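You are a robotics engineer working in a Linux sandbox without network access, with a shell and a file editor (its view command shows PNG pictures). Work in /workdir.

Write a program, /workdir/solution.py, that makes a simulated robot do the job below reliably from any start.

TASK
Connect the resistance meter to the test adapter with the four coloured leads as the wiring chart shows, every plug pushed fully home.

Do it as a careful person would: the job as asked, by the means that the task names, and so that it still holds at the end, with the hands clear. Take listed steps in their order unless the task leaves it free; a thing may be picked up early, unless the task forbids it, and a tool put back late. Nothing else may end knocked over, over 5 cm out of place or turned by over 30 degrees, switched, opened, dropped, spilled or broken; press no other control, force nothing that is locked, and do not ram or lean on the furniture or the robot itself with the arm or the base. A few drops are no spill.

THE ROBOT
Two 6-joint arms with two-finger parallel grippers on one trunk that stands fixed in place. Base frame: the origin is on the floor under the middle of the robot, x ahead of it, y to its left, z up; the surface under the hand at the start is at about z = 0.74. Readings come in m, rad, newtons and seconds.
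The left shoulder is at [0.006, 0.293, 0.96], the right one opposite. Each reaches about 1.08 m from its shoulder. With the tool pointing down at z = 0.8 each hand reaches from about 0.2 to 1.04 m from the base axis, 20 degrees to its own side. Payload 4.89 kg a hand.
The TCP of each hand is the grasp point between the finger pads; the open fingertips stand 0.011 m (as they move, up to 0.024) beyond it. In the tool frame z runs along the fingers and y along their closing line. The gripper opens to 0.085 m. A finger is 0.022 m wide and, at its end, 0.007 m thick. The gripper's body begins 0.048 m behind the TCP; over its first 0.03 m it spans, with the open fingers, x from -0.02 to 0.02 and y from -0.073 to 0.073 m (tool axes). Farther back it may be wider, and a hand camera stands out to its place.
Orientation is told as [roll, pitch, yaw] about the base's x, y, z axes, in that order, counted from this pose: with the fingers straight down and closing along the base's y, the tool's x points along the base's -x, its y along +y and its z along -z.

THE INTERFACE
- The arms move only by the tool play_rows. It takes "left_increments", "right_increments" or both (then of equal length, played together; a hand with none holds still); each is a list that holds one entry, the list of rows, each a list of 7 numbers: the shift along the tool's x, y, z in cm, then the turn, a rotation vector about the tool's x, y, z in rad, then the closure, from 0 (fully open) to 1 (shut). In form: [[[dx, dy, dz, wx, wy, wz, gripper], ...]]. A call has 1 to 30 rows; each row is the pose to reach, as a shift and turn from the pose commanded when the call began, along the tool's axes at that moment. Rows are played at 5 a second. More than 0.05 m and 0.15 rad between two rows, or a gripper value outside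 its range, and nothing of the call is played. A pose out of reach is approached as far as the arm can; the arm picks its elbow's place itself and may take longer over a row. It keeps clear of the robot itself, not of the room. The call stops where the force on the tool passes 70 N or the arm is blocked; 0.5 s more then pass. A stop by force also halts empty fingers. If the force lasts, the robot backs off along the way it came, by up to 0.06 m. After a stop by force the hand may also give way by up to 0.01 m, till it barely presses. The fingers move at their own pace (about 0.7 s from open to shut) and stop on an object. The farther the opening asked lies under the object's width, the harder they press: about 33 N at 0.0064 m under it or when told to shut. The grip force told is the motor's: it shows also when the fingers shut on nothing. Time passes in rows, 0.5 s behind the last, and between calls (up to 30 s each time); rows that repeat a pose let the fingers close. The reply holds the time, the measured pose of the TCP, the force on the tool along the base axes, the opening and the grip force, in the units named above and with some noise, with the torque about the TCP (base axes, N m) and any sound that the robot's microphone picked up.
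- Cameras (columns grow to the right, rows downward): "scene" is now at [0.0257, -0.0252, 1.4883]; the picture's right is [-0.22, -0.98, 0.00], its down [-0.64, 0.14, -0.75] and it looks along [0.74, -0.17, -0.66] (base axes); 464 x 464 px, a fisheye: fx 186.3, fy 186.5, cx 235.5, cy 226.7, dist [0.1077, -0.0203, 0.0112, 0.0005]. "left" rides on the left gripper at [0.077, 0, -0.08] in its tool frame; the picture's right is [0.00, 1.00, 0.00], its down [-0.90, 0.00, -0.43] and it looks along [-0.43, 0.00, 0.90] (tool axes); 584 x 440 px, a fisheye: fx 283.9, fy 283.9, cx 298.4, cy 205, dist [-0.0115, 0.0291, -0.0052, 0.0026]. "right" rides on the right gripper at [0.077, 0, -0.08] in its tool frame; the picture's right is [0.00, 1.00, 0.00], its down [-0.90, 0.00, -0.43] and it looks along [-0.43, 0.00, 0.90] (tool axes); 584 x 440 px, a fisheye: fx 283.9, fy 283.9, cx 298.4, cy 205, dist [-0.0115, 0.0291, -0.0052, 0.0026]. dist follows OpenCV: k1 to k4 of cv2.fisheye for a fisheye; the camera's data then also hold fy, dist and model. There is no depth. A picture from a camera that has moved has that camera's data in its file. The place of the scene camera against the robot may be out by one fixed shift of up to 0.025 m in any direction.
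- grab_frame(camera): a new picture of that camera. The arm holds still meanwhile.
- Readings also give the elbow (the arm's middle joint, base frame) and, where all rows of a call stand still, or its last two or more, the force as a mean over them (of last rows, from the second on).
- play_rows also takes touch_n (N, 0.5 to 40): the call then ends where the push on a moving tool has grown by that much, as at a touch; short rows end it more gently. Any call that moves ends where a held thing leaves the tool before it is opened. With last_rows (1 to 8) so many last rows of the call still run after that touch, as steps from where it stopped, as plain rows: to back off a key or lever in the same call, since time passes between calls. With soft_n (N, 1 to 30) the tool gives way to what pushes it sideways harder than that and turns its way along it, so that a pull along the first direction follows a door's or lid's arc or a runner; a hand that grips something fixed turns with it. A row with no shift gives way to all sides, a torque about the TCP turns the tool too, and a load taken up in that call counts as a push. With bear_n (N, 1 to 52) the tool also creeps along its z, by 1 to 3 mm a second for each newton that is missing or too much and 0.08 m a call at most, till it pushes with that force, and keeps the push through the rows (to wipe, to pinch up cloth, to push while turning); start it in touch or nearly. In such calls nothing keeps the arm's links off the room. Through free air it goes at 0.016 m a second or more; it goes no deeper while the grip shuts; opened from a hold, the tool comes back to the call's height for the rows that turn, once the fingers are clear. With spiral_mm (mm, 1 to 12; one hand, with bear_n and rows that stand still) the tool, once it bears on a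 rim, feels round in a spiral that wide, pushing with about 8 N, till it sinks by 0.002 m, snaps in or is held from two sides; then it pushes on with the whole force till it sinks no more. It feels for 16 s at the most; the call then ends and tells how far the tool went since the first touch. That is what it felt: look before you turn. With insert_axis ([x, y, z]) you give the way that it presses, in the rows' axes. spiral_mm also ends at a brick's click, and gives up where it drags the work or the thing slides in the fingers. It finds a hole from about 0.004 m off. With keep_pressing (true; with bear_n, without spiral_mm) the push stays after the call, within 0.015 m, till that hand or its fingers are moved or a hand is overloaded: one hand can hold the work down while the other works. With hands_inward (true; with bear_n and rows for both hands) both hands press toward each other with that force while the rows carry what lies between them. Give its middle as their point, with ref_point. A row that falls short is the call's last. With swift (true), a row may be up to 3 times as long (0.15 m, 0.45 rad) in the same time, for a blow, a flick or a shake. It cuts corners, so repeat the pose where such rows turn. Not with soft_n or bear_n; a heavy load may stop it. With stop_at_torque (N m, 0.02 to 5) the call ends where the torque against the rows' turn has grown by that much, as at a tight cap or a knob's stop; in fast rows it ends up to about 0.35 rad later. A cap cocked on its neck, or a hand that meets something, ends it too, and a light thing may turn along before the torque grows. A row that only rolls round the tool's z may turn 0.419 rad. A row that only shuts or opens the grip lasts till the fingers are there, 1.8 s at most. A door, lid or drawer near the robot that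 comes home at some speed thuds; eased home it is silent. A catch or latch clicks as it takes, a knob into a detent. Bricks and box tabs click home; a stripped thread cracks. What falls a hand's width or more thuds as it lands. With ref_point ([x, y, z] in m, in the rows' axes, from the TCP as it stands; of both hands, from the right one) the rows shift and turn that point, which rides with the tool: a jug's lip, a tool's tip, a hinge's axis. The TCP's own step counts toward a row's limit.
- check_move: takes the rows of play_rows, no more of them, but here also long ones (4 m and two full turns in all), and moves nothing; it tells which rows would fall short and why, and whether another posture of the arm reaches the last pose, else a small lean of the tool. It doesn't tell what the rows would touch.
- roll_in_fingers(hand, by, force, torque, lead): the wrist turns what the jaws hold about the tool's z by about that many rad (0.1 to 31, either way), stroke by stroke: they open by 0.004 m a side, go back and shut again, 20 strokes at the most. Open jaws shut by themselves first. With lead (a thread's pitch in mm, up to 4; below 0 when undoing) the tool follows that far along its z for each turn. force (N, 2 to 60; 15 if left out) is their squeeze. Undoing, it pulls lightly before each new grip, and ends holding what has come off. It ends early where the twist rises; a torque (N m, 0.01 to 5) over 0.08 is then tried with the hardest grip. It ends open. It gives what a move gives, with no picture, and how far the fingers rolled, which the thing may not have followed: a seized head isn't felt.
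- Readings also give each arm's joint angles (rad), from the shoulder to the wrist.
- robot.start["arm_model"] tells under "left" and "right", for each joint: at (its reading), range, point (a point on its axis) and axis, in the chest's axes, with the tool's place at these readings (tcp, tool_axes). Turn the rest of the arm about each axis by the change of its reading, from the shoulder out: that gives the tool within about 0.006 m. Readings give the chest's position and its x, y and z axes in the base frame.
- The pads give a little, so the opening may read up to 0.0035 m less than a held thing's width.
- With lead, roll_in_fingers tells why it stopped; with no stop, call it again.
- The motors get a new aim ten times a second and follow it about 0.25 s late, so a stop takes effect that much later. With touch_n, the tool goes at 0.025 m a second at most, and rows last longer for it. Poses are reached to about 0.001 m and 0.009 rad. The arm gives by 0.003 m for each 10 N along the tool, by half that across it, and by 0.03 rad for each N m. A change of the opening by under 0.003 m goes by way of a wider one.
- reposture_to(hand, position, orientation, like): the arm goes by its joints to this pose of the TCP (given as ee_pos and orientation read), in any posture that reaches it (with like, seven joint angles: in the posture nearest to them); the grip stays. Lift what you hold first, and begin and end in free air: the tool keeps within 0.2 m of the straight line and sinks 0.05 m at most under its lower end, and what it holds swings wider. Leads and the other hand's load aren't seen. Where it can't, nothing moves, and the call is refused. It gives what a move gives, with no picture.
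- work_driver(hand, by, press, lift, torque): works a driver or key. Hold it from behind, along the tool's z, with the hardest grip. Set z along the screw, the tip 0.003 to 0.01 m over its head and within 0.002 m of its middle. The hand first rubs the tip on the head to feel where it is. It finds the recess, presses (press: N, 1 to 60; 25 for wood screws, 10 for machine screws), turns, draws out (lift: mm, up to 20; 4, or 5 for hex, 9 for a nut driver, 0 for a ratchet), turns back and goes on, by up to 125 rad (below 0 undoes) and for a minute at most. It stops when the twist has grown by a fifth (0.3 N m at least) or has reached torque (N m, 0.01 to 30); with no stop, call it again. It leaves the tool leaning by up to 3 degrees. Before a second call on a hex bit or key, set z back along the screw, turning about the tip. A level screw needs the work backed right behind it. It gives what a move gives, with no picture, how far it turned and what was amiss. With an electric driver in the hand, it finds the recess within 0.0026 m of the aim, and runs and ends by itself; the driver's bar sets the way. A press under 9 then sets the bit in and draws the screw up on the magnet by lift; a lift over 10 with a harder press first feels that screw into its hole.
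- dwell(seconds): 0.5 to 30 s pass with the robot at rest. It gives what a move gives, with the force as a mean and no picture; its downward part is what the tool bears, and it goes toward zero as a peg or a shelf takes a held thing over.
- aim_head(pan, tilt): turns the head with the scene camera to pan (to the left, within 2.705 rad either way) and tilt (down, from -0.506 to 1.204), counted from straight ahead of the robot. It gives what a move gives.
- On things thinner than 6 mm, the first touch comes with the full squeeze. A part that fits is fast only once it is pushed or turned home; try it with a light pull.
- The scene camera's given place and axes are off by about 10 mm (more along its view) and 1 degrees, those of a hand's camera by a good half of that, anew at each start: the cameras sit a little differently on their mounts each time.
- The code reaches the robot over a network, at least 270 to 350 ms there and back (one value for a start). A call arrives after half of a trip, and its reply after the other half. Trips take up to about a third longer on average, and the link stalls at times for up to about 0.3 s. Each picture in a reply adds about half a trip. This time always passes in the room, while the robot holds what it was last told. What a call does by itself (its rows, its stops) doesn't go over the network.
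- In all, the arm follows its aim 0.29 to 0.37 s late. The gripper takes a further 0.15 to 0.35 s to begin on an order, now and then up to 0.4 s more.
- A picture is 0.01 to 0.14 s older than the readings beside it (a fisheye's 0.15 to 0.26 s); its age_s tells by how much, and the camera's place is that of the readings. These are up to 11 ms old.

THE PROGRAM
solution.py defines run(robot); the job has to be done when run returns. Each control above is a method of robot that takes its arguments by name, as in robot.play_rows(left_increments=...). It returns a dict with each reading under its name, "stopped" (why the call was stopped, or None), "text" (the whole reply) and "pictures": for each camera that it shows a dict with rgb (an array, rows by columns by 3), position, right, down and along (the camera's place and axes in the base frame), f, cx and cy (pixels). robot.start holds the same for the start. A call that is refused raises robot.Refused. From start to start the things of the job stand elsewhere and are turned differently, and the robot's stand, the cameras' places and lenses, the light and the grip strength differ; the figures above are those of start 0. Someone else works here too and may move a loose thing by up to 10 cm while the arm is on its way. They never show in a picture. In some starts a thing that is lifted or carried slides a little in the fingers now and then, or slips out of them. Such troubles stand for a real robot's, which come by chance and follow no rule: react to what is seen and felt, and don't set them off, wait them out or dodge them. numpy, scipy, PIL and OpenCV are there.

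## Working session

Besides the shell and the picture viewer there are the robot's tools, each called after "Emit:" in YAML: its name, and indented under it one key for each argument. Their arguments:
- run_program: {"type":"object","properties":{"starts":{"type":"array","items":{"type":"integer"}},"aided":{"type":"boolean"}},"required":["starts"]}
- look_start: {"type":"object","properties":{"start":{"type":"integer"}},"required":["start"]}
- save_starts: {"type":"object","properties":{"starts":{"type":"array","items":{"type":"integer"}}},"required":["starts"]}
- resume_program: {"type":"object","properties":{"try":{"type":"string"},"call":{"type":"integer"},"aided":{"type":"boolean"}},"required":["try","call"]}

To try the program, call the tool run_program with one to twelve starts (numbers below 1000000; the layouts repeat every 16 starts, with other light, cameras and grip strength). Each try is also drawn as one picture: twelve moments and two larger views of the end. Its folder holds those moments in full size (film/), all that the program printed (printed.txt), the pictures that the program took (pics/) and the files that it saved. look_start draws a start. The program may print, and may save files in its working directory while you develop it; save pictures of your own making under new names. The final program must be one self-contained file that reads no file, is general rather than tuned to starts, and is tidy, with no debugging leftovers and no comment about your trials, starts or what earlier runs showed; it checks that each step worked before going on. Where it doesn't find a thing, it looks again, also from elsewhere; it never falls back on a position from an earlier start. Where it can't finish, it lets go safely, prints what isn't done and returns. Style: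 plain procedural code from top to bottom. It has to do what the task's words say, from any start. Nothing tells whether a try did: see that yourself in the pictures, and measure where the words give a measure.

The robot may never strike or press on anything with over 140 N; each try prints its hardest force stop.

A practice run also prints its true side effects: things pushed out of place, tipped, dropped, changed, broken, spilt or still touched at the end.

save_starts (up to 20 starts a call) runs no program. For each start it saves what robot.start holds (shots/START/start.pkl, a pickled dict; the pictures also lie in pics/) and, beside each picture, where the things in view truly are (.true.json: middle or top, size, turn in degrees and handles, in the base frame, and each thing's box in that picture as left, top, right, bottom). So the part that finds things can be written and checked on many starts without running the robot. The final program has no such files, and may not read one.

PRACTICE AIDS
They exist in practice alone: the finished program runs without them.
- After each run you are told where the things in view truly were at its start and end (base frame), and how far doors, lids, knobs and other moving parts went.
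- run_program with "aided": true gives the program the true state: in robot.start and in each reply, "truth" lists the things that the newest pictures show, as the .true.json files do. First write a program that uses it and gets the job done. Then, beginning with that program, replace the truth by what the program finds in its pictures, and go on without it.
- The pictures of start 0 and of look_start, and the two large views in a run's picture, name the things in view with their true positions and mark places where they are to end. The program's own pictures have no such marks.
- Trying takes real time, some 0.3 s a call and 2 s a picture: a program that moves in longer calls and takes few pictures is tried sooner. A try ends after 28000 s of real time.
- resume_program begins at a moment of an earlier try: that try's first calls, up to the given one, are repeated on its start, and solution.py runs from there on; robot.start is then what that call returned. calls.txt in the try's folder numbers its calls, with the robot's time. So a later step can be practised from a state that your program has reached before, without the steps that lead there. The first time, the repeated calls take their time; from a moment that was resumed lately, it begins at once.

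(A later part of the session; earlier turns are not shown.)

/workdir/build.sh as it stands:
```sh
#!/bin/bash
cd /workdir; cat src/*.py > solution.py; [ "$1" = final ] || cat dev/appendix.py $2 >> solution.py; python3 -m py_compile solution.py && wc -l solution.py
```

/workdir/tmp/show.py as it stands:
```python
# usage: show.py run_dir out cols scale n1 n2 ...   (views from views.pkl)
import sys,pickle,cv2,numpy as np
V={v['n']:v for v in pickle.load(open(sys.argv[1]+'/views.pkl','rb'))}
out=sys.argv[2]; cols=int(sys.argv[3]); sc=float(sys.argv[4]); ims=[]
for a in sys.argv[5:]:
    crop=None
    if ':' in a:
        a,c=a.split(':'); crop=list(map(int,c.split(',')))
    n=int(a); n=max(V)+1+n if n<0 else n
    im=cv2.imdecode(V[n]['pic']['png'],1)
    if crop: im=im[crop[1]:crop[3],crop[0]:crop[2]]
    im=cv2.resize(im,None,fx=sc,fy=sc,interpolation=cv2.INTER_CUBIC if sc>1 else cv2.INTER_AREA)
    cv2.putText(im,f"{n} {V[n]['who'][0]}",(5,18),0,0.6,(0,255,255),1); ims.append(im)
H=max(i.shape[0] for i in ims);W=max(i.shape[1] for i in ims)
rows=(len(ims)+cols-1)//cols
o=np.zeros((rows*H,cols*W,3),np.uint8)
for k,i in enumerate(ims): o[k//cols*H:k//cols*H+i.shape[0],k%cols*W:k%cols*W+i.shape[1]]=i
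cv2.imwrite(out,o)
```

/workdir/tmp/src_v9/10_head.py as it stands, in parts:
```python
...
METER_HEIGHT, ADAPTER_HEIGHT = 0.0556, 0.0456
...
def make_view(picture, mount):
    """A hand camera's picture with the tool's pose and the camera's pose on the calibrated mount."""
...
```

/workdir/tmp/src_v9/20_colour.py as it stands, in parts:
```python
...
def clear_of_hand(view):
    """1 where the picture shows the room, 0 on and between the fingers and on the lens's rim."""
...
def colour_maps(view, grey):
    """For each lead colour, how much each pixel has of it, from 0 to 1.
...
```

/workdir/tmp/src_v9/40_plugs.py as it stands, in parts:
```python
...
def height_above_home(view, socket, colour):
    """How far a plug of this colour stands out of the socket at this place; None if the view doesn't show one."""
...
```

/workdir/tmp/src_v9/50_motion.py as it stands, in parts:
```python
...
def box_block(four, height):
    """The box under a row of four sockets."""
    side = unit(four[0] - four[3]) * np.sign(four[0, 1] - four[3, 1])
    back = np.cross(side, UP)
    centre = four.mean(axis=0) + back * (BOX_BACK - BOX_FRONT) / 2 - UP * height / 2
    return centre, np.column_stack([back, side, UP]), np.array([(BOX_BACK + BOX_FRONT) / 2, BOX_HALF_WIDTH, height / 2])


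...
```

View /workdir/tmp/a.png

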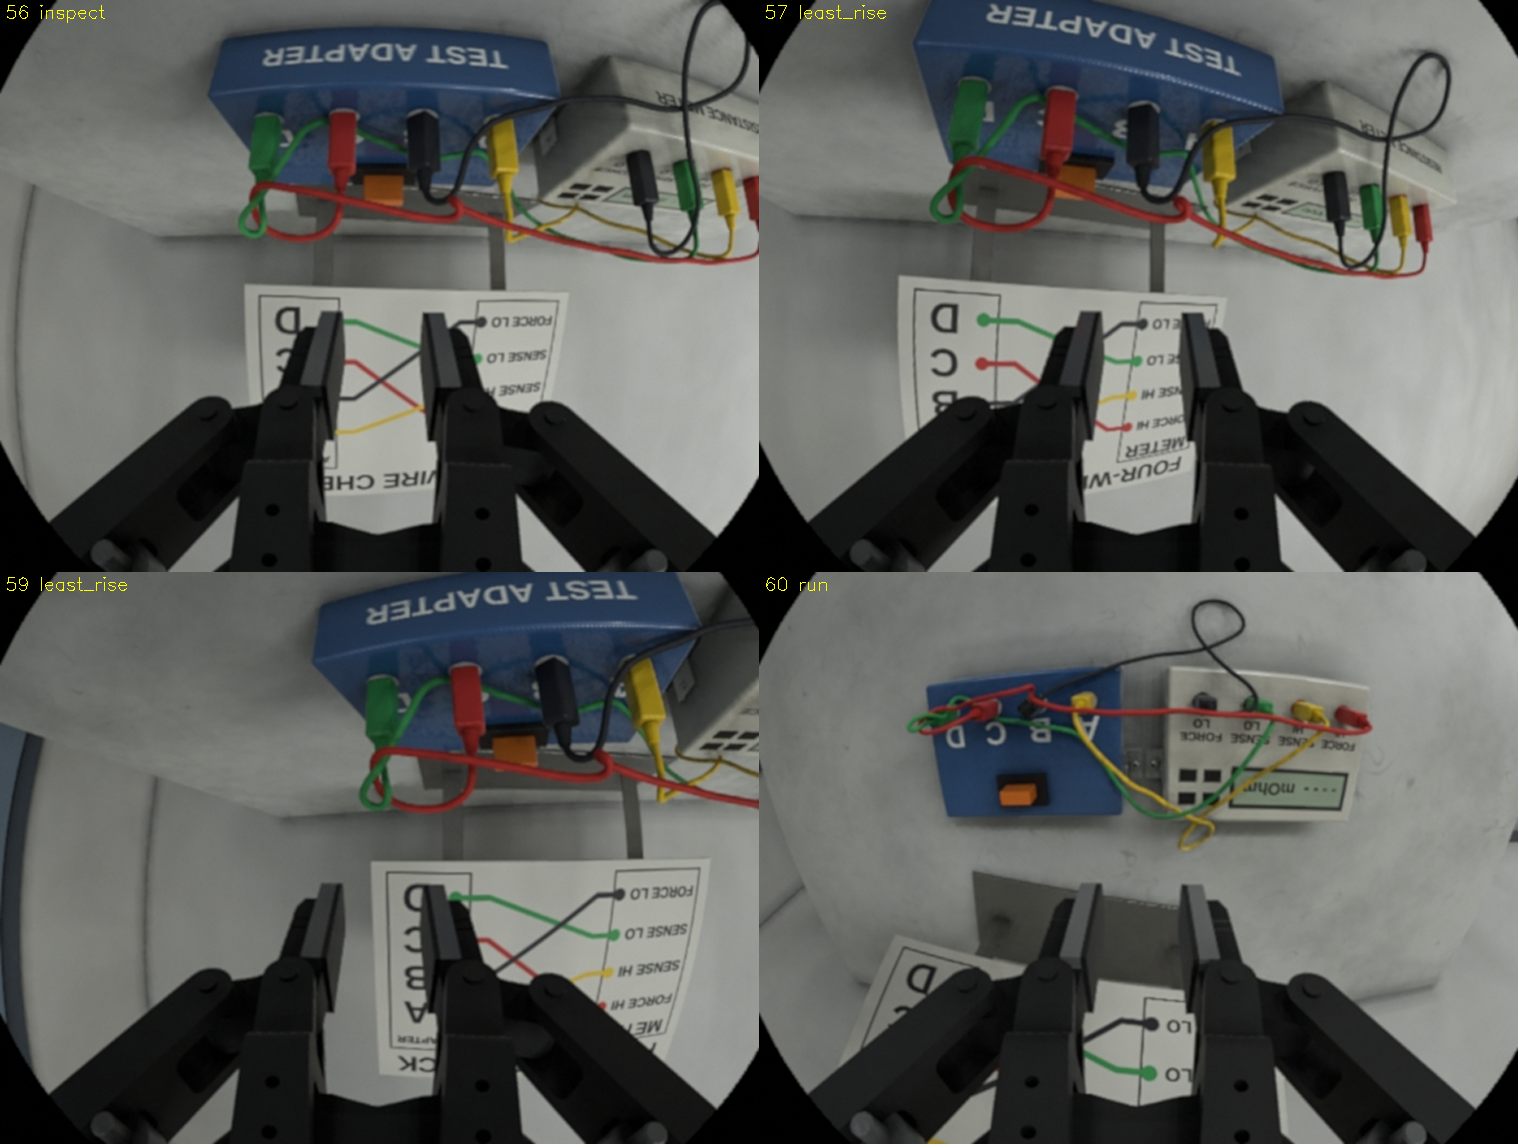

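```bash
cd /workdir && cat tmp/hs2.py; cat dev/appendix.py; cat dev/resume.py; cat tmp/brief.py
```

```text
import glob,re,numpy as np,sys
ins=[]
for run in sorted(glob.glob('runs/01[1-9]_*')+glob.glob('runs/02*')):
    try: L=open(run+'/log.txt').read().split('\n')
    except: continue
    seqs=[];mode=None;last=None;I=[]
    for l in L:
        if 'view' in l and ' seat' in l: mode='seat'; seqs.append([])
        elif 'view r inspect' in l: mode='ins'; last=None
        elif '=====' in l or 'unplug' in l: mode=None if mode=='seat' else mode
        m=re.search(r'v(\d+) c\d+\] height_above_home \(\[(.*)\], (\w+)\) -> (\S+)',l)
        if m:
            r=round(float(m.group(4).replace('None','nan'))*1000,1)
            if mode=='seat': seqs[-1].append(r)
            elif mode=='ins' and m.group(2)!=last: I.append(r); last=m.group(2)
    ins+=I
    print(run[5:],[s for s in seqs if len(s)>2],'| ins',I)
ins=np.array(ins); print(len(ins),np.isnan(ins).mean(),[(t,round(float((ins>t).mean()),2)) for t in (0.8,1,1.2,1.5,2,3)])

# ================= development logging =================
import pickle as _pk, time as _tm, traceback as _tb, copy as _cp
_log=open('log.txt','w'); _st={'n':0,'truth':None,'job':None,'views':[],'calls':0,'snaps':{}}
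np.set_printoptions(precision=1,suppress=True,linewidth=220)
def _p(*a):
    t=_st['job'].reading['t'] if _st['job'] is not None else 0
    print(f'[{t:6.1f} v{_st["n"]} c{_st["calls"]}]',*a,file=_log,flush=True)
def _f(x):
    if isinstance(x,SimpleNamespace) and hasattr(x,'colour'): return f'<{x.colour} {x.centre*1000} a{np.round(x.axes[:,0]*100)} m{x.misfit:.2f}>'
    if isinstance(x,SimpleNamespace): return '.'
    if isinstance(x,np.ndarray): return str(x*1000) if x.size<=6 else (f'rpy{np.degrees(Rotation.from_matrix(x@TOOL_DOWN).as_euler("xyz"))}' if x.shape==(3,3) else 'arr')
    if isinstance(x,(tuple,list)): return '('+', '.join(_f(y) for y in x[:6])+')'
    if isinstance(x,dict): return str({k:v for k,v in x.items() if v})
    if isinstance(x,float): return f'{x:.4f}'
    return str(x)
def _wrap(name,args=True):
    if name not in globals(): return
    f=globals()[name]
    def g(*a,**k):
        t0=_tm.process_time()
        try: r=f(*a,**k)
        except Trouble as e: _p(name,'TROUBLE',e); raise
        _p(name,_f(a[1:]) if args else '','->',_f(r),f'cpu {_tm.process_time()-t0:.1f}' if _tm.process_time()-t0>3 else ''); return r
    globals()[name]=g
for _n in ('calibrate','read_chart','free_spot','survey','crossings','cables_on_sockets'): _wrap(_n,False)
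for _n in ('pick','lay_down','push_home','bring_over','fetch','recover','lead_order','sweep','unplug','height_above_home','lay_out','hang_out','inspect','wipe','grip_standing','make_way','cable_area'): _wrap(_n)
def _truth_near(plug):
    T=[t for t in _st['truth'] or [] if t['name']==plug.colour+' plug']
    if not T: return ''
    c=plug.centre+plug.axes[:,0]*0.0045; t=min(T,key=lambda t:np.linalg.norm(t['centre']-c))
    return f"true-belief {(t['centre']-c)*1000} tilt {t['tilt']} vs {np.degrees(np.arccos(-plug.axes[2,0])):.0f} yaw {t['yaw']-90} vs {np.degrees(np.arctan2(plug.axes[1,0],plug.axes[0,0])):.0f}"
_measure=measure_plug
def measure_plug(job,hand,wide,rough):
    r=_measure(job,hand,wide,rough); _p('measure',hand,_f(rough),'->',_f(r),_truth_near(r or rough)); return r
def _snap(job,what):
    d={k:_cp.deepcopy(v) for k,v in vars(job).items() if k not in('robot','reading','view')}
    _st['snaps'][_st['calls']]=d; _p('=====',what)
_LIMIT=1900
_advance=advance
def advance(job,colour,socket):
    if job.reading['t']-_st.setdefault('t0',job.reading['t'])>_LIMIT: raise RuntimeError('dev time limit')
    _snap(job,f'advance {colour} {socket} seated {job.seated}'); return _advance(job,colour,socket)
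_inspect=inspect
def inspect(job):
    _snap(job,f'inspect seated {job.seated}'); return _inspect(job)
_push=push_home
def push_home(job,hand,socket):
    if 'truth' in job.robot.start: take_view(job,hand,False)
    return _push(job,hand,socket)
_play=play
def play(job,hand,poses,**o):
    _st['job']=job
    r=_play(job,hand,poses,**o); R=job.reading; now=measured(job,hand)
    _p('   play',hand[0],len(poses),o if 'insert_axis' not in o else 'spiral',_f(poses[-1]),'err',(now[0]-poses[-1][0])*1000,turn_between(poses[-1][1],now[1])*1000,'F',R[hand+'_contact_force'],'gap',R[hand+'_finger_gap'],(R['stopped'] or '').split(';')[0].replace('the force on the tool changed by as much as was asked','touch').replace('stopped in ',''),[l for l in R['text'].split('\n') if l.startswith(('heard','the right tool','the left tool')) or (r and not R['stopped'] and ': [' not in l and len(l)>30)] or '')
    return r
_take=take_view
class _Spy:
    def __init__(s,r): s.r=r
    def __getattr__(s,k):
        f=getattr(s.r,k)
        if k in('start','Refused'): return f
        def g(**kw):
            r=f(**kw); _st['calls']+=1
            if k=='grab_frame': _st['truth']=r.get('truth'); _st['pic']=r['pictures'][kw['camera']]
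            return r
        return g
def take_view(job,hand,*a,**k):
    import sys
    v=_take(job,hand,*a,**k); _st['n']+=1; _st['job']=job
    fr=sys._getframe(1); who=[]
    while fr and len(who)<4:
        if fr.f_code.co_name not in ('g','look','look_down'): who.append(fr.f_code.co_name)
        fr=fr.f_back
    pic=dict(_st['pic']); ok,pic['png']=cv2.imencode('.png',pic.pop('rgb')[:,:,::-1])
    _st['views'].append(dict(n=_st['n'],hand=hand,who=who,pic=pic,truth=_st['truth'],mount=job.mount[hand],grey=job.grey[hand],t=job.reading['t'],
        held=None if job.held[hand] is None else dict(vars(job.held[hand])),sockets=job.sockets,seated=dict(job.seated),table=job.table,chart_x=job.chart_x,gap=gap_of(job,hand),wiring=job.wiring))
    msg=''
    if job.held[hand] is not None and _st['truth']:
        h=job.held[hand]; c=v.tcp+v.tool@(h.centre+h.axes[:,0]*0.0045); a_=v.tool@h.axes[:,0]
        T=[t for t in _st['truth'] if t['name']==h.colour+' plug']
        if T:
            t=min(T,key=lambda t:np.linalg.norm(t['centre']-c))
            msg=f"HELD true-belief(a,s,n) {(t['centre']-c)@v.tool@h.axes*1000} tilt {t['tilt']} believed {np.degrees(np.arccos(-a_[2])):.0f}"
    _p('   view',hand[0],who[0],msg)
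    return v
_run=run
def run(robot):
    try: _run(_Spy(robot))
    except Exception: _tb.print_exc(); _p(_tb.format_exc()); print('CRASH')
    job=_st['job']
    try:
        if job.sockets is not None:
            look_down(job,'right',job.sockets.mean(axis=0)+[0.04,0,0],0.33)
            _p('END',job.seated); park(job,'right')
    except Exception as e: _p('end fail',e)
    _pk.dump(_st['views'],open('views.pkl','wb')); _pk.dump(_st['snaps'],open('snaps.pkl','wb'))
# usage: resume.py run_dir call [body]  -> builds solution.py that goes on from that snapshot
import sys,pickle,base64,subprocess
S=pickle.load(open(sys.argv[1]+'/snaps.pkl','rb')); c=int(sys.argv[2]); body=sys.argv[3] if len(sys.argv)>3 else 'connect_all(job, getattr(job,"order",("black","yellow","green","red")))'
open('/workdir/tmp/res_extra.py','w').write(f'''
def _run(robot):
    import base64
    job=SimpleNamespace(**_pk.loads(base64.b64decode({base64.b64encode(pickle.dumps(S[c]))!r})))
    job.robot,job.reading,job.view=robot,robot.start,None
    _st['job']=job; _st['calls']={c}
    try:
        {body}
    except Trouble as e: print(e)
    for hand in HANDS: park(job,hand)
    print(job.seated)
''')
subprocess.run(['/workdir/build.sh','dev','tmp/res_extra.py'])
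import sys,re
for run in sys.argv[1:]:
    print('##',run); out=''
    for l in open(run+'/log.txt'):
        m=re.match(r'\[ *([\d.]+) v(\d+) c(\d+)\] (.*)',l)
        if not m: continue
        t,v,c,s=m.groups(); s=s.strip()
        if s.startswith('====='):
            w=s.split(); key=' '.join(w[1:4]) if w[1]=='advance' else 'inspect'
            if key!=out.split('|')[0].split(' ',2)[-1].strip() or len(out)>150:
                if out: print(out)
                out=f'{float(t):.0f}s c{c} {key.replace("advance ","")} |'; out=f'{float(t):.0f}s c{c} {key} |'
            else: out+=f' c{c}'
        elif s.startswith('fetch'): out+=' fetch' if 'True' in s else ' NOFETCH'
        elif s.startswith('pick') and 'TROUBLE' not in s: out+=' '+s[6].upper()
        elif 'TROUBLE' in s: out+=' !'+s.split('TROUBLE ')[1][-32:]+'!'
        elif 'HELD' in s:
            m=re.search(r'\[(.*)\] tilt (\d+)',s); e=[round(float(x)) for x in m.group(1).split()]
            out+=f' v{v}'+(f'{e}t{m.group(2)}'.replace(' ','') if max(map(abs,e))>2 or int(m.group(2))>6 else '')
        elif s.startswith('play') and 'spiral' in s: out+=' sp'
        elif s.startswith('push_home'): out+=' ok' if 'True' in s else ' NOSNAP'
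        elif s.startswith('height_above'):
            r=float(s.split('->')[1].split()[0].replace('None','inf'))*1000
            if r>1.2: out+=f' {r:.1f}(v{v})'
        elif s.startswith('sweep'): out+=' sweep'+s.split(')')[0].split()[-1]
        elif s.startswith('unplug'): out+=' unplug'+s.split(',')[1].strip()
        elif s.startswith('grip_standing'): out+=' G'+s.split(',')[1].strip()[0]
        elif s.startswith('hang_out'): out+=' HANG'
        elif s.startswith('make_way'): out+=' MAKEWAY'
        elif s.startswith('wipe'): out+=' WIPE'
        elif s.startswith('play') and "'touch_n': 12" in s and not out.endswith('~'): out+='~'
        elif s.startswith('lay_out'): out+=' LAYOUT'
        elif s.startswith('measure') and '-> None' in s: out+=f' nopose(v{v})'
        elif s.startswith('lead_order'): print(s)
        if s.startswith('play') and ('pop' in s or 'thud' in s): out+=' POP' if 'pop' in s else ' THUD'
    print(out)
```

```bash
cd /workdir && python3 tmp/brief.py runs/023_start61 | cut -c1-220; grep -n -i "force\|70 N" runs/023_start61/log.txt | cut -c1-300 | head
```

```text
## runs/023_start61
lead_order ({}) -> (black, yellow, green, red)
77s c37 advance black 3 | R fetch c49 R ok
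154s c69 advance black 5 | R sp ok
207s c89 advance yellow 1 | L fetch c103 L ok 1.3(v29)
277s c121 advance yellow 4 | R fetch c135 R sp ok 4.1(v34) 2.8(v35) 3.2(v36) G4 POP unplug4 sweep1 sp ok 5.2(v37) 3.0(v38) 3.3(v39) G4 POP unplug4 sweep-1 sp NOSNAP G5 POP unplug5) -> None~ MAKEWAY
538s c216 advance yellow 4 | ! on the yellow plug reads 6.7 mm! c234 R~ !ne, as far along as the tool got!~ c257 R !ded pose is now the measured one! NOFETCH !ded pose is now the measured one!
682s c275 advance yellow 4 | R fetch c288 R sp NOSNAP sweep1 sp NOSNAP sweep-1 sp NOSNAP MAKEWAY c323 R sp NOSNAP sweep1 ok 3.3(v61) 3.0(v62) 3.2(v63) G4 POP unplug4 sweep-1 ok 1.3(v64)
948s c374 advance black 5 | R sp ok
990s c392 advance green 7 | R ok
1030s c410 advance green 2 | R sp ok
1083s c429 advance red 6 | R sp ok
1123s c447 advance red 0 | R fetch c459 R sp ok
1197s c478 inspect | 1.4(v83) 7.1(v84) 5.3(v85) G1 2.9(v87)
310:[ 571.0 v45 c232]    play r 2 {} ([ 712.9 -200.7  766.4], rpy[   0.    45.  -115.8]) err [-1.7 -1.3  2.9] [-4.   3.6 -3. ] F [0.2, -0.1, 1.2] gap 0.0067 row 1 (right hand): the force on the tool passed its limit at 70 N (the readings are from after the stop) 
334:[ 621.0 v49 c250] bring_over TROUBLE the right hand stopped on its way: stopped in row 8 (right hand): the force on the tool changed by as much as was asked; the commanded pose now lies on the row's line, as far along as the tool got
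```

```bash
cd /workdir && sed -n 280,372p runs/023_start61/log.txt | cut -c1-260; grep -n "THUD\|left the" runs/023_start61/log.txt | head -5 | cut -c1-200
```

```text
[ 488.8 v40 c209]    play r 1 {} ([ 787.4 -372.7  847.7], rpy[  0. -45.  -0.]) err [-1.3 -1.6 -1. ] [ 1.  -1.6  0. ] F [0.3, -0.3, 0.0] gap 0.0139  ['heard: pop']
[ 488.8 v40 c209] unplug (right, 5) -> None 
[ 502.9 v40 c210]    play r 11 {'touch_n': 12.0} ([ 685.4 -327.8 1149.2], rpy[  0.  -45.1  -0. ]) err [ 0.2 -0.5  0.1] [ 2.  2. -0.] F [0.0, 0.0, 0.2] gap 0.0139  
[ 505.9 v40 c211]    play r 2 {'touch_n': 12.0} ([ 685.4 -327.8 1199.2], rpy[  0.  -45.1  -0. ]) err [-1.3  0.1  1.1] [ 2.  2. -0.] F [0.4, 0.2, -0.5] gap 0.0139  
[ 505.9 v40 c211] free_spot  -> ([ 674.2 -327.8  767.1], rpy[ 0.  44.9 -0. ]) cpu 6.5
[ 531.6 v40 c212]    play r 16 {'touch_n': 12.0} ([ 674.2 -327.8  781.1], rpy[-0.  44.9 -0. ]) err [-1.7 -0.2  1.1] [-0.8 -3.8  2.8] F [0.0, -0.6, 0.3] gap 0.0139  
[ 533.4 v40 c213]    play r 4 {'touch_n': 2.5} ([ 674.2 -327.8  766.1], rpy[-0.  44.9 -0. ]) err [-0.8 -0.5  1. ] [-0.8 -3.8  2.8] F [-0.7, 0.1, -0.1] gap 0.0139  
[ 535.1 v40 c214]    play r 2 {} ([ 674.2 -327.8  766.1], rpy[-0.  44.9 -0. ]) err [-0.7 -0.5  1. ] [-0.1 -4.8  2.1] F [1.1, 0.2, -0.4] gap 0.0295  
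[ 536.6 v40 c215]    play r 3 {} ([ 674.2 -327.8  816.1], rpy[-0.  44.9 -0. ]) err [-1.9  0.7  1. ] [-0.1 -4.8  2.1] F [-1.0, -0.1, -0.1] gap 0.0295  
[ 536.6 v40 c215] lay_down (right, ([ 674.2 -327.8  767.1], rpy[ 0.  44.9 -0. ])) -> None 
[ 538.2 v40 c216]    play r 3 {} ([ 674.2 -327.8  866.1], rpy[-0.  44.9 -0. ]) err [-0.7 -0.3  1.5] [-0.1 -4.8  2.1] F [0.3, -1.0, 0.2] gap 0.0295  
[ 538.2 v40 c216] recover (5) -> None cpu 6.5
[ 538.2 v40 c216] make_way (4) -> None cpu 6.8
[ 538.2 v40 c216] ===== advance yellow 4 seated {3: 'black', 1: 'yellow'}
[ 540.5 v40 c217]    play r 7 {} ([ 751.4 -227.8  988.9], rpy[ 0.   5.7 -0. ]) err [ 2.1 -0.5  1. ] [ 4.2 -4.  -2. ] F [-0.4, -0.5, -0.1] gap 0.0295  
[ 540.5 v41 c218]    view r find_plug 
[ 543.4 v41 c219]    play r 2 {} ([ 751.4 -227.8  988.9], rpy[-0.   5.7  0. ]) err [ 2.  -0.6  0.9] [ 4.2 -4.  -2. ] F [0.0, -0.2, -0.2] gap 0.0295  
[ 543.4 v42 c220]    view r find_plug 
[ 546.9 v42 c221]    play r 4 {} ([ 841.3 -279.8  981. ], rpy[-0.   5.7  0. ]) err [-1.9 -1.5  3.4] [ 4.2 -2.  -2. ] F [-0.4, 0.6, -0.8] gap 0.0295  
[ 546.9 v43 c222]    view r find_plug 
[ 550.7 v43 c223]    play r 6 {} ([804.9 -59.8 983.6], rpy[ 0.  -2.9 -0. ]) err [-1.4  0.4  1.1] [ 4.9 -2.  -2. ] F [-1.2, 0.7, -0.1] gap 0.0295  
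[ 550.7 v44 c224]    view r find_plug 
[ 555.5 v44 c225]    play r 11 {} ([ 684.6 -118.9  841.6], rpy[-31.5   5.7  63.5]) err [-1.6  0.6  1.1] [-0.3  0.5  2.7] F [0.1, 0.2, -0.4] gap 0.0295  
[ 555.5 v45 c226]    view r measure_plug 
[ 555.5 v45 c226] measure right <yellow [ 717.9 -188.   746.9] a[45. 90.  0.] m0.16> -> <yellow [ 718.  -187.5  746.9] a[43. 90.  0.] m0.16> 
[ 560.9 v45 c227]    play r 18 {} ([ 703.9 -178.2  919.6], rpy[ -8.8   1.8 -65.2]) err [-1.   0.9  0.8] [ 0.9 -0.5 -2.4] F [-0.1, -0.6, -0.4] gap 0.0295  
[ 564.8 v45 c228]    play r 14 {} ([ 711.4 -201.3  817. ], rpy[  -0.    45.  -115.8]) err [ 0.1 -0.8  1.2] [-4.   1.6 -3. ] F [-0.6, 1.2, 0.1] gap 0.0295  
[ 566.3 v45 c229]    play r 2 {} ([ 711.4 -201.3  785. ], rpy[  -0.    45.  -115.8]) err [-0.1 -1.6  1.7] [-2.7  1.6 -2.3] F [0.4, 0.3, 0.1] gap 0.0295  
[ 568.2 v45 c230]    play r 5 {'touch_n': 5.0} ([ 711.4 -201.3  767. ], rpy[   0.    45.  -115.8]) err [-1.9 -0.7  0.8] [-2.7  1.6 -2.3] F [1.0, -0.4, 0.4] gap 0.0295  
[ 569.5 v45 c231]    play r 2 {'touch_n': 5.0} ([ 712.9 -200.7  766.4], rpy[   0.    45.  -115.8]) err [-2.  -0.7  0.3] [-2.7  1.6 -2.3] F [0.0, -0.6, -0.4] gap 0.0295  
[ 571.0 v45 c232]    play r 2 {} ([ 712.9 -200.7  766.4], rpy[   0.    45.  -115.8]) err [-1.7 -1.3  2.9] [-4.   3.6 -3. ] F [0.2, -0.1, 1.2] gap 0.0067 row 1 (right hand): the force on the tool passed its limit at 70 N (the readings are from after the stop) 
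[ 571.0 v45 c232] pick TROUBLE the grip on the yellow plug reads 6.7 mm
[ 572.7 v45 c233]    play r 2 {} ([ 711.2 -202.   769.3], rpy[   0.4   45.2 -115.5]) err [-0.4  0.9 -2. ] [ 1.3 -4.   0.7] F [0.0, -0.3, -0.6] gap 0.0303  
[ 574.3 v45 c234]    play r 3 {} ([ 711.2 -202.   819.3], rpy[   0.4   45.2 -115.5]) err [-0.8  2.1 -2.2] [ 1.3 -4.   0.7] F [0.7, 0.0, -0.2] gap 0.0303  
[ 574.3 v45 c234] recover (4) -> None 
[ 574.3 v45 c234] ===== advance yellow 4 seated {3: 'black', 1: 'yellow'}
[ 578.8 v45 c235]    play r 18 {} ([ 783.7 -187.5  988. ], rpy[0.  5.7 0. ]) err [-0.   0.3 -3.4] [ 2.2  1.  -2. ] F [0.5, -0.3, -0.1] gap 0.0303  
[ 578.8 v46 c236]    view r find_plug 
[ 581.5 v46 c237]    play r 2 {} ([ 783.7 -187.5  988. ], rpy[-0.   5.7  0. ]) err [-0.   0.3 -3.3] [ 3. -1.  0.] F [0.0, -0.5, -0.1] gap 0.0303  
[ 581.5 v47 c238]    view r find_plug 
[ 584.9 v47 c239]    play r 4 {} ([ 841.3 -279.8  981. ], rpy[-0.   5.7  0. ]) err [-2.   0.6 -1.9] [ 2. -1.  0.] F [0.2, 0.5, 0.4] gap 0.0303  
[ 584.9 v48 c240]    view r find_plug 
[ 589.3 v48 c241]    play r 10 {} ([715.7 -94.8 844.5], rpy[-28.6   5.7  48.6]) err [-0.1 -0.1 -1.5] [1.8 1.7 1. ] F [-0.5, 0.3, 0.1] gap 0.0303  
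[ 589.3 v49 c242]    view r measure_plug 
[ 589.3 v49 c242] measure right <yellow [ 726.3 -167.   746.9] a[66. 75.  0.] m0.17> -> <yellow [ 726.7 -167.6  749.5] a[67. 74.  6.] m0.08> 
[ 594.7 v49 c243]    play r 18 {} ([ 715.7 -155.9  920.4], rpy[ -8.    1.8 -81.3]) err [ 0.2  1.8 -2.4] [ 0.8 -2.9 -2.2] F [0.5, -0.1, 0.0] gap 0.0303  
[ 598.7 v49 c244]    play r 15 {} ([ 715.7 -179.7  816.4], rpy[  -0.    48.6 -132.2]) err [-0.2  0.8 -2.7] [-1.4 -0.5 -5. ] F [0.4, 1.1, -0.2] gap 0.0303  
[ 600.0 v49 c245]    play r 2 {} ([ 715.7 -179.7  784.4], rpy[  -0.    48.6 -132.2]) err [ 0.7  0.6 -2.4] [ 2.7  3.5 -5. ] F [0.4, -0.7, -0.4] gap 0.0303  
[ 601.9 v49 c246]    play r 5 {'touch_n': 5.0} ([ 715.7 -179.7  766.4], rpy[   0.    48.6 -132.2]) err [-0.7  1.3 -1.9] [ 0.7  3.5 -5. ] F [0.5, 0.4, -0.5] gap 0.0303  
[ 603.3 v49 c247]    play r 2 {'touch_n': 5.0} ([ 716.2 -180.7  767.9], rpy[   0.    48.6 -132.2]) err [-0.5  0.6 -2.6] [ 2.6  1.5 -5. ] F [0.4, 0.0, -0.3] gap 0.0303  
[ 605.2 v49 c248]    play r 2 {} ([ 716.2 -180.7  767.9], rpy[   0.    48.6 -132.2]) err [-0.6  0.6 -2.5] [ 2.6  1.5 -5. ] F [0.3, -0.1, 0.1] gap 0.0188  
[ 605.2 v49 c248] pick (right, <yellow [ 726.7 -167.6  749.5] a[67. 74.  6.] m0.08>, ([ 715.7 -179.7  766.4], rpy[   0.    48.6 -132.2]), 0.0300) -> None 
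[ 612.4 v49 c249]    play r 23 {'touch_n': 12.0} ([ 731.7 -145.1  916.7], rpy[ -0.  -36.8 -11.5]) err [-0.1  0.3 -1.7] [5.2 5.  0.3] F [-0.5, 0.4, -1.0] gap 0.0188  
[ 621.0 v49 c250]    play r 29 {'touch_n': 12.0} ([ 788.8 -328.7  844.1], rpy[  0.  -44.9   0. ]) err [-51.9  16.7  78.7] [-8.6 -1.1  1.4] F [2.0, 3.9, -1.8] gap 0.0188 row 8 (right hand): touch 
[ 621.0 v49 c250] bring_over TROUBLE the right hand stopped on its way: stopped in row 8 (right hand): the force on the tool changed by as much as was asked; the commanded pose now lies on the row's line, as far along as the tool got
[ 623.9 v49 c251]    play r 2 {'touch_n': 12.0} ([ 736.9 -312.   972.8], rpy[  0.6 -45.   -0.1]) err [ 1.7  0.2 -0.3] [8.7 1.  0.7] F [0.9, 2.1, -1.3] gap 0.0188  
[ 623.9 v49 c251] free_spot  -> ([ 706.8 -160.5  763.9], rpy[   0.    45.  -124.4]) 
[ 635.5 v49 c252]    play r 22 {'touch_n': 12.0} ([ 708.1 -167.4  808.7], rpy[   0.    40.9 -118.7]) err [ 2.5  0.9 -1.1] [-5.5 -7.   0.9] F [0.7, 0.7, 0.5] gap 0.0146  
[ 637.8 v49 c253]    play r 2 {'touch_n': 12.0} ([ 706.8 -160.5  777.9], rpy[  -0.    45.  -124.4]) err [ 0.1  1.9 -0.3] [ -4.6 -12.4   1.6] F [-0.6, 0.2, -0.7] gap 0.0146  
[ 639.3 v49 c254]    play r 4 {'touch_n': 2.5} ([ 706.8 -160.5  762.9], rpy[  -0.    45.  -124.4]) err [ 1.3  1.4 11.1] [ -4.6 -12.4   1.6] F [-0.2, 0.4, -0.1] gap 0.0139 row 3 (right hand): touch 
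[ 641.0 v49 c255]    play r 2 {} ([ 708.1 -159.1  774. ], rpy[   0.2   44.3 -124.5]) err [-0.1  0.1  0.1] [0. 0. 0.] F [1.1, -0.4, -0.9] gap 0.0296  
[ 642.6 v49 c256]    play r 3 {} ([ 708.1 -159.1  824. ], rpy[   0.2   44.3 -124.5]) err [-1.2 -0.7  0.2] [-0.  0.  0.] F [0.7, 0.4, -0.3] gap 0.0296  
[ 642.6 v49 c256] lay_down (right, ([ 706.8 -160.5  763.9], rpy[   0.    45.  -124.4])) -> None 
[ 644.1 v49 c257]    play r 3 {} ([ 708.1 -159.1  874. ], rpy[   0.2   44.3 -124.5]) err [-0.9  0.3 -0. ] [-0.  0.  0.] F [-0.4, 0.3, 0.1] gap 0.0296  
[ 644.1 v49 c257] recover (4) -> None 
[ 644.1 v49 c257] ===== advance yellow 4 seated {3: 'black', 1: 'yellow'}
[ 648.9 v49 c258]    play r 19 {} ([ 782.6 -146.4  997.9], rpy[-0.   5.7 -0. ]) err [-0.6 -3.  -0. ] [-4.3 -2.   3. ] F [0.0, -0.2, 0.8] gap 0.0296  
[ 648.9 v50 c259]    view r find_plug 
[ 651.9 v50 c260]    play r 2 {} ([ 782.6 -146.4  997.9], rpy[0.  5.7 0. ]) err [-0.6 -3.   0.1] [-4.5 -2.   5. ] F [0.2, 0.1, 0.1] gap 0.0296  
[ 651.9 v51 c261]    view r find_plug 
[ 655.4 v51 c262]    play r 4 {} ([804.9 -59.8 983.6], rpy[-0.  -2.9 -0. ]) err [ 0.9 -1.2 -1.4] [-4.9 -3.   2. ] F [-0.2, -1.3, 0.0] gap 0.0296  
[ 655.4 v52 c263]    view r find_plug 
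[ 660.8 v52 c264]    play r 14 {} ([ 669.8 -193.9  844.5], rpy[ 28.6   5.7 -83.6]) err [-0.2  0.6  0.3] [-5.2  4.4  4.4] F [0.2, 0.1, -0.3] gap 0.0296  
[ 660.8 v53 c265]    view r measure_plug 
[ 660.8 v53 c265] measure right <yellow [ 719.8 -140.8  746.9] a[-11.  99.   0.] m0.17> -> <yellow [ 719.9 -140.1  749. ] a[-10.  99.  -4.] m0.03> 
[ 660.8 v53 c265] free_spot  -> ([ 685.8 -100.8  766.4], rpy[  0.    2.2 -75.4]) 
[ 664.6 v53 c266]    play r 5 {} ([ 719.9 -140.1  818.5], rpy[  0.    0.  -83.3]) err [ 1.8 -2.5 -1.1] [-7.   7.   0.7] F [0.5, 0.2, -0.3] gap 0.0296  
[ 666.0 v53 c267]    play r 2 {} ([ 719.9 -140.1  786.5], rpy[ -0.    0.  -83.3]) err [ 0.9 -1.3  0.3] [-5.  -2.   0.7] F [-0.4, 0.1, 0.9] gap 0.0296  
[ 667.9 v53 c268]    play r 5 {'touch_n': 5.0} ([ 719.9 -140.1  768.5], rpy[  0.    0.  -83.3]) err [ 1.1 -1.   0.1] [-9.  -2.   0.7] F [0.9, -1.0, 3.0] gap 0.03  
[ 669.9 v53 c269]    play r 2 {} ([ 719.9 -140.1  768.5], rpy[  0.    0.  -83.3]) err [ 0.7 -0.7  0.9] [-7.   4.   2.7] F [2.1, -0.9, 3.0] gap 0.014  
[ 669.9 v53 c269] pick (right, <yellow [ 719.9 -140.1  749. ] a[-10.  99.  -4.] m0.03>, ([ 719.9 -140.1  768.5], rpy[  0.    0.  -83.3]), 0.0300) -> None 
[ 672.0 v53 c270]    play r 6 {} ([ 685.8 -100.8  780.4], rpy[  0.    2.2 -75.4]) err [ 4.  -0.  25.7] [-19.1  -5.7   2.5] F [3.2, -2.0, 3.3] gap 0.0133 row 6 (right hand): the held thing left the tool 
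[ 672.0 v53 c270] lay_down TROUBLE the right hand stopped on its way: stopped in row 6 (right hand): the held thing left the tool; the commanded pose is now the measured one
[ 672.0 v53 c270] fetch TROUBLE the right hand stopped on its way: stopped in row 6 (right hand): the held thing left the tool; the commanded pose is now the measured one
[ 673.4 v53 c271]    play r 2 {} ([ 689.8 -100.8  856.1], rpy[  1.1   1.8 -75.5]) err [-2.  -0.7 -3.1] [ 8.1  3.  -2. ] F [0.1, -0.7, 0.1] gap 0.0133  
[ 673.4 v53 c271] free_spot  -> ([ 686.  -101.6  767.3], rpy[  0.    2.4 -75.4]) 
[ 676.3 v53 c272]    play r 5 {} ([ 686.  -101.6  781.3], rpy[  0.    2.4 -75.4]) err [ 2.4 -0.6 27.6] [-7.2 -3.8  4.6] F [3.1, -1.5, 2.0] gap 0.0141 row 5 (right hand): the held thing left the tool 
[ 676.3 v53 c272] lay_down TROUBLE the right hand stopped on its way: stopped in row 5 (right hand): the held thing left the tool; the commanded pose is now the measured one
[ 677.8 v53 c273]    play r 18 {'touch_n': 2.5} ([ 688.4 -102.2  739.9], rpy[  0.4   2.2 -75.6]) err [ 1.7 -0.7 65.4] [-4.1 -2.   3. ] F [3.4, -1.6, 2.5] gap 0.0141 row 3 (right hand): touch 
[ 679.9 v53 c274]    play r 2 {} ([ 690.1 -102.9  805.3], rpy[  0.6   2.1 -75.8]) err [-0.3  0.1  0. ] [-3.  0.  0.] F [-0.3, -0.3, -0.2] gap 0.0303  
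[ 681.5 v53 c275]    play r 3 {} ([ 690.1 -102.9  855.3], rpy[  0.6   2.1 -75.8]) err [-1.7  1.  -0.7] [11.4 10.  -8.9] F [0.2, -0.2, 0.8] gap 0.0303  
[ 681.5 v53 c275] recover (4) -> None 
[ 681.5 v53 c275] ===== advance yellow 4 seated {3: 'black', 1: 'yellow'}
361:[ 672.0 v53 c270]    play r 6 {} ([ 685.8 -100.8  780.4], rpy[  0.    2.2 -75.4]) err [ 4.  -0.  25.7] [-19.1  -5.7   2.5] F [3.2, -2.0, 3.3] gap 0.0133 row 6 (right hand): the held thing left the
362:[ 672.0 v53 c270] lay_down TROUBLE the right hand stopped on its way: stopped in row 6 (right hand): the held thing left the tool; the commanded pose is now the measured one
363:[ 672.0 v53 c270] fetch TROUBLE the right hand stopped on its way: stopped in row 6 (right hand): the held thing left the tool; the commanded pose is now the measured one
366:[ 676.3 v53 c272]    play r 5 {} ([ 686.  -101.6  781.3], rpy[  0.    2.4 -75.4]) err [ 2.4 -0.6 27.6] [-7.2 -3.8  4.6] F [3.1, -1.5, 2.0] gap 0.0141 row 5 (right hand): the held thing left the to
367:[ 676.3 v53 c272] lay_down TROUBLE the right hand stopped on its way: stopped in row 5 (right hand): the held thing left the tool; the commanded pose is now the measured one
```

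```bash
cd /workdir && python3 tmp/show.py runs/023_start61 tmp/a.png 3 0.9 44 45 46 49 52 53; cat runs/023_start61/printed.txt | cut -c1-200
```

```text
black plug is in FORCE LO
black plug is in B
yellow plug is in SENSE HI
the yellow plug doesn't go home in A
the black lead is in the way and comes out of B for now
the grip on the yellow plug reads 6.7 mm
the right hand stopped on its way: stopped in row 8 (right hand): the force on the tool changed by as much as was asked; the commanded pose now lies on the row's line, as far along as the tool got
the right hand stopped on its way: stopped in row 6 (right hand): the held thing left the tool; the commanded pose is now the measured one
the right hand stopped on its way: stopped in row 5 (right hand): the held thing left the tool; the commanded pose is now the measured one
the yellow plug doesn't go home in A
yellow plug is in A
black plug is in B
green plug is in D
green plug is in SENSE LO
red plug is in C
red plug is in FORCE HI
all eight plugs are home
```

View /workdir/tmp/a.png

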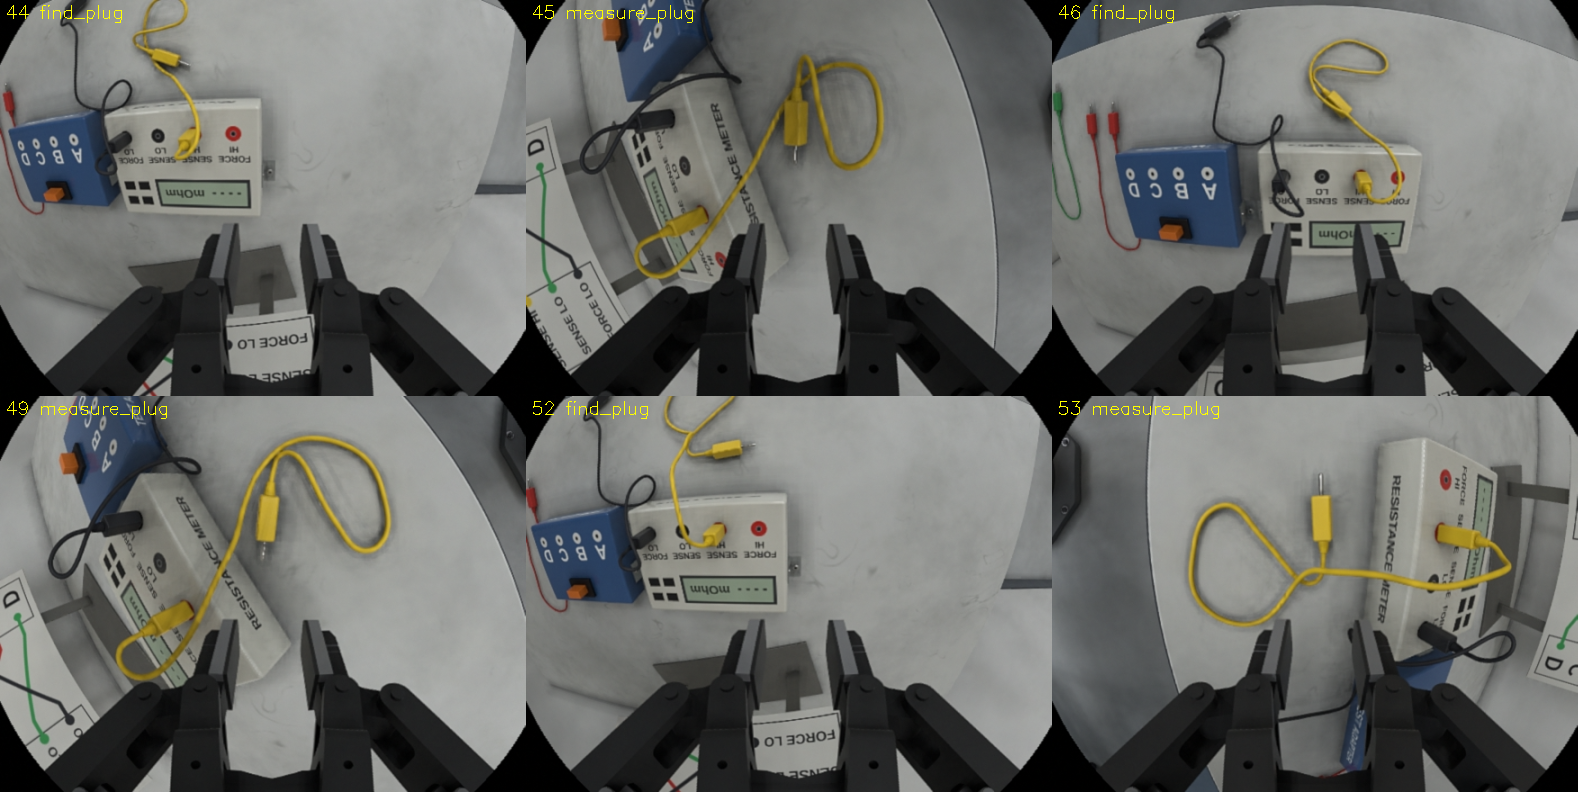

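```bash
cd /workdir && cat > tmp/hh.py <<'EOF'
import sys,pickle,cv2,numpy as np,glob
src=''.join(open(f).read() for f in sorted(glob.glob('/workdir/src/*.py')))
exec(src)
def load(v):
    pic=dict(v['pic']); pic['rgb']=cv2.imdecode(pic['png'],1)[:,:,::-1]
    view=make_view(pic,v['mount']); view.clear=clear_of_hand(view)
    s=v['sockets']; view.boxes=[box_block(s[:4],METER_HEIGHT),box_block(s[4:],ADAPTER_HEIGHT)]
    view.maps=colour_maps(view,v['grey']); return view
if __name__=='__main__':
    V={v['n']:v for v in pickle.load(open(sys.argv[1]+'/views.pkl','rb'))}
    for n in sys.argv[2:]:
        v=V[int(n)]; view=load(v); out=[]
        for k,c in sorted(v['seated'].items()):
            try: r=height_above_home(view,v['sockets'][k],c)
            except Exception as e: r=None
            out.append(f"{k}{c[0]}:{'-' if r is None else round(r*1000,1)}")
        print(n,v['who'][0],*out)
EOF
python3 tmp/hh.py runs/023_start82 44 45 46 47 51 53 54 56 57 58 59; python3 tmp/brief.py runs/023_start82 | cut -c1-200
```

```text
44 measure_plug 1y:- 2g:- 3b:- 4y:- 5b:- 7g:-2.3
45 seat 1y:-0.1 2g:-1.7 3b:-0.7 4y:0.5 5b:0.2 6r:4.3 7g:0.5
46 least_rise 1y:-1.4 2g:-1.2 3b:-1.2 4y:0.7 5b:-0.5 6r:5.0 7g:0.6
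47 least_rise 1y:- 2g:- 3b:-0.0 4y:0.5 5b:3.2 6r:4.2 7g:0.4
51 seat 0r:0.2 1y:0.8 2g:0.2 3b:0.5 4y:0.5 5b:-0.7 6r:-4.0 7g:-
53 inspect 0r:0.7 1y:0.9 2g:0.8 3b:- 4y:1.9 5b:1.4 6r:0.4 7g:0.1
54 least_rise 0r:-0.0 1y:0.3 2g:0.3 3b:0.9 4y:0.9 5b:6.3 6r:1.1 7g:-
56 inspect 0r:-4.0 1y:-0.5 2g:-3.9 3b:-0.8 4y:0.1 5b:1.4 6r:1.2 7g:1.7
57 least_rise 0r:-1.7 1y:-1.1 2g:-0.9 3b:-0.9 4y:0.9 5b:-0.1 6r:2.1 7g:2.6
58 least_rise 0r:-2.7 1y:-1.6 2g:-1.7 3b:-1.8 4y:0.8 5b:-0.3 6r:2.7 7g:1.2
59 least_rise 0r:- 1y:- 2g:- 3b:- 4y:1.1 5b:1.1 6r:1.8 7g:1.7
## runs/023_start82
lead_order ({}) -> (black, yellow, green, red)
93s c41 advance black 3 | R fetch c53 R ok
160s c71 advance black 5 | R fetch c83 R sp ok
235s c102 advance yellow 1 | L sp ok
283s c122 advance yellow 4 | R sp ok
343s c143 advance green 7 | R ok
385s c161 advance green 2 | R ok
432s c180 advance red 6 | R~ sp NOSNAP~ c200 R sp ok 4.3(v45) 5.0(v46) 4.2(v47) G6 POP unplug6 sweep1 ok
611s c239 advance red 0 | R~ ok
676s c258 inspect | inf(v53) 1.4(v56) 1.7(v57) 1.7(v59) G7
```

```bash
cd /workdir && python3 tmp/brief.py runs/023_* | grep -E "##|NOSNAP|unplug|!|LAYOUT|NOFETCH|inspect" | cut -c1-230
```

```text
## runs/023_start49
228s c97 advance yellow 4 | R sp NOSNAP sweep1 ok
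540s c205 inspect |
## runs/023_start51
588s c233 inspect | inf(v50)
## runs/023_start52
596s c245 inspect | inf(v49) 2.0(v52)
## runs/023_start53
228s c103 advance yellow 1 | L fetch c117 L sp NOSNAP sweep1 sp ok
653s c266 inspect | 1.5(v54) inf(v55) 1.9(v58)
## runs/023_start54
157s c69 advance black 5 | R fetch c83 R sp NOSNAP sweep1 sp NOSNAP sweep-1 sp NOSNAP MAKEWAY c127 R fetch c141 !p on the black plug reads 3.8 mm! c152 R sp NOSNAP sweep1 sp NOSNAP sweep-1 sp NOSNAP MAKEWAY
543s c187 advance black 5 | !p on the black plug reads 0.0 mm! NOFETCH c197 ! something beside the black plug! NOFETCH c205 R fetch c217 R sp NOSNAP sweep1 sp ok 10.3(v45) 5.9(v46) inf(v47) G5 POP unplug5 sweep-1 sp ok 6.3(v48) 7.
1266s c480 inspect | 1.4(v89) inf(v90) 1.7(v91) inf(v92) G3 5.2(v94)
## runs/023_start56
270s c120 advance yellow 4 | R sp ok 3.7(v33) 5.2(v34) 4.0(v35) G4 POP unplug4 sweep1 ok
610s c248 inspect | 1.4(v52) 6.7(v53) 1.6(v54) G1
## runs/023_start59
671s c248 inspect | 2.1(v52) inf(v53) 2.5(v54) G5 6.8(v54) 2.5(v55) G6
## runs/023_start60
129s c56 advance black 5 | NOFETCH NOFETCH G3 POP unplug3) -> None HANG ok LAYOUT c80 R fetch c92 R ok
682s c266 inspect | 5.4(v57)
## runs/023_start61
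277s c121 advance yellow 4 | R fetch c135 R sp ok 4.1(v34) 2.8(v35) 3.2(v36) G4 POP unplug4 sweep1 sp ok 5.2(v37) 3.0(v38) 3.3(v39) G4 POP unplug4 sweep-1 sp NOSNAP G5 POP unplug5) -> None~ MAKEWAY
538s c216 advance yellow 4 | ! on the yellow plug reads 6.7 mm! c234 R~ !ne, as far along as the tool got!~ c257 R !ded pose is now the measured one! NOFETCH !ded pose is now the measured one!
682s c275 advance yellow 4 | R fetch c288 R sp NOSNAP sweep1 sp NOSNAP sweep-1 sp NOSNAP MAKEWAY c323 R sp NOSNAP sweep1 ok 3.3(v61) 3.0(v62) 3.2(v63) G4 POP unplug4 sweep-1 ok 1.3(v64)
1197s c478 inspect | 1.4(v83) 7.1(v84) 5.3(v85) G1 2.9(v87)
## runs/023_start62
247s c106 advance yellow 4 | R fetch c120 R sp NOSNAP sweep1 sp ok
622s c267 inspect | 5.9(v54) 2.1(v55) 2.9(v56)
## runs/023_start75
541s c211 advance red 6 | R~ fetch c224 R sp NOSNAP sweep1 sp ok 1.4(v48)
700s c268 inspect | inf(v53) inf(v54) 2.5(v57) 2.7(v58) 1.8(v59) G4 inf(v59)
## runs/023_start82
432s c180 advance red 6 | R~ sp NOSNAP~ c200 R sp ok 4.3(v45) 5.0(v46) 4.2(v47) G6 POP unplug6 sweep1 ok
676s c258 inspect | inf(v53) 1.4(v56) 1.7(v57) 1.7(v59) G7
```

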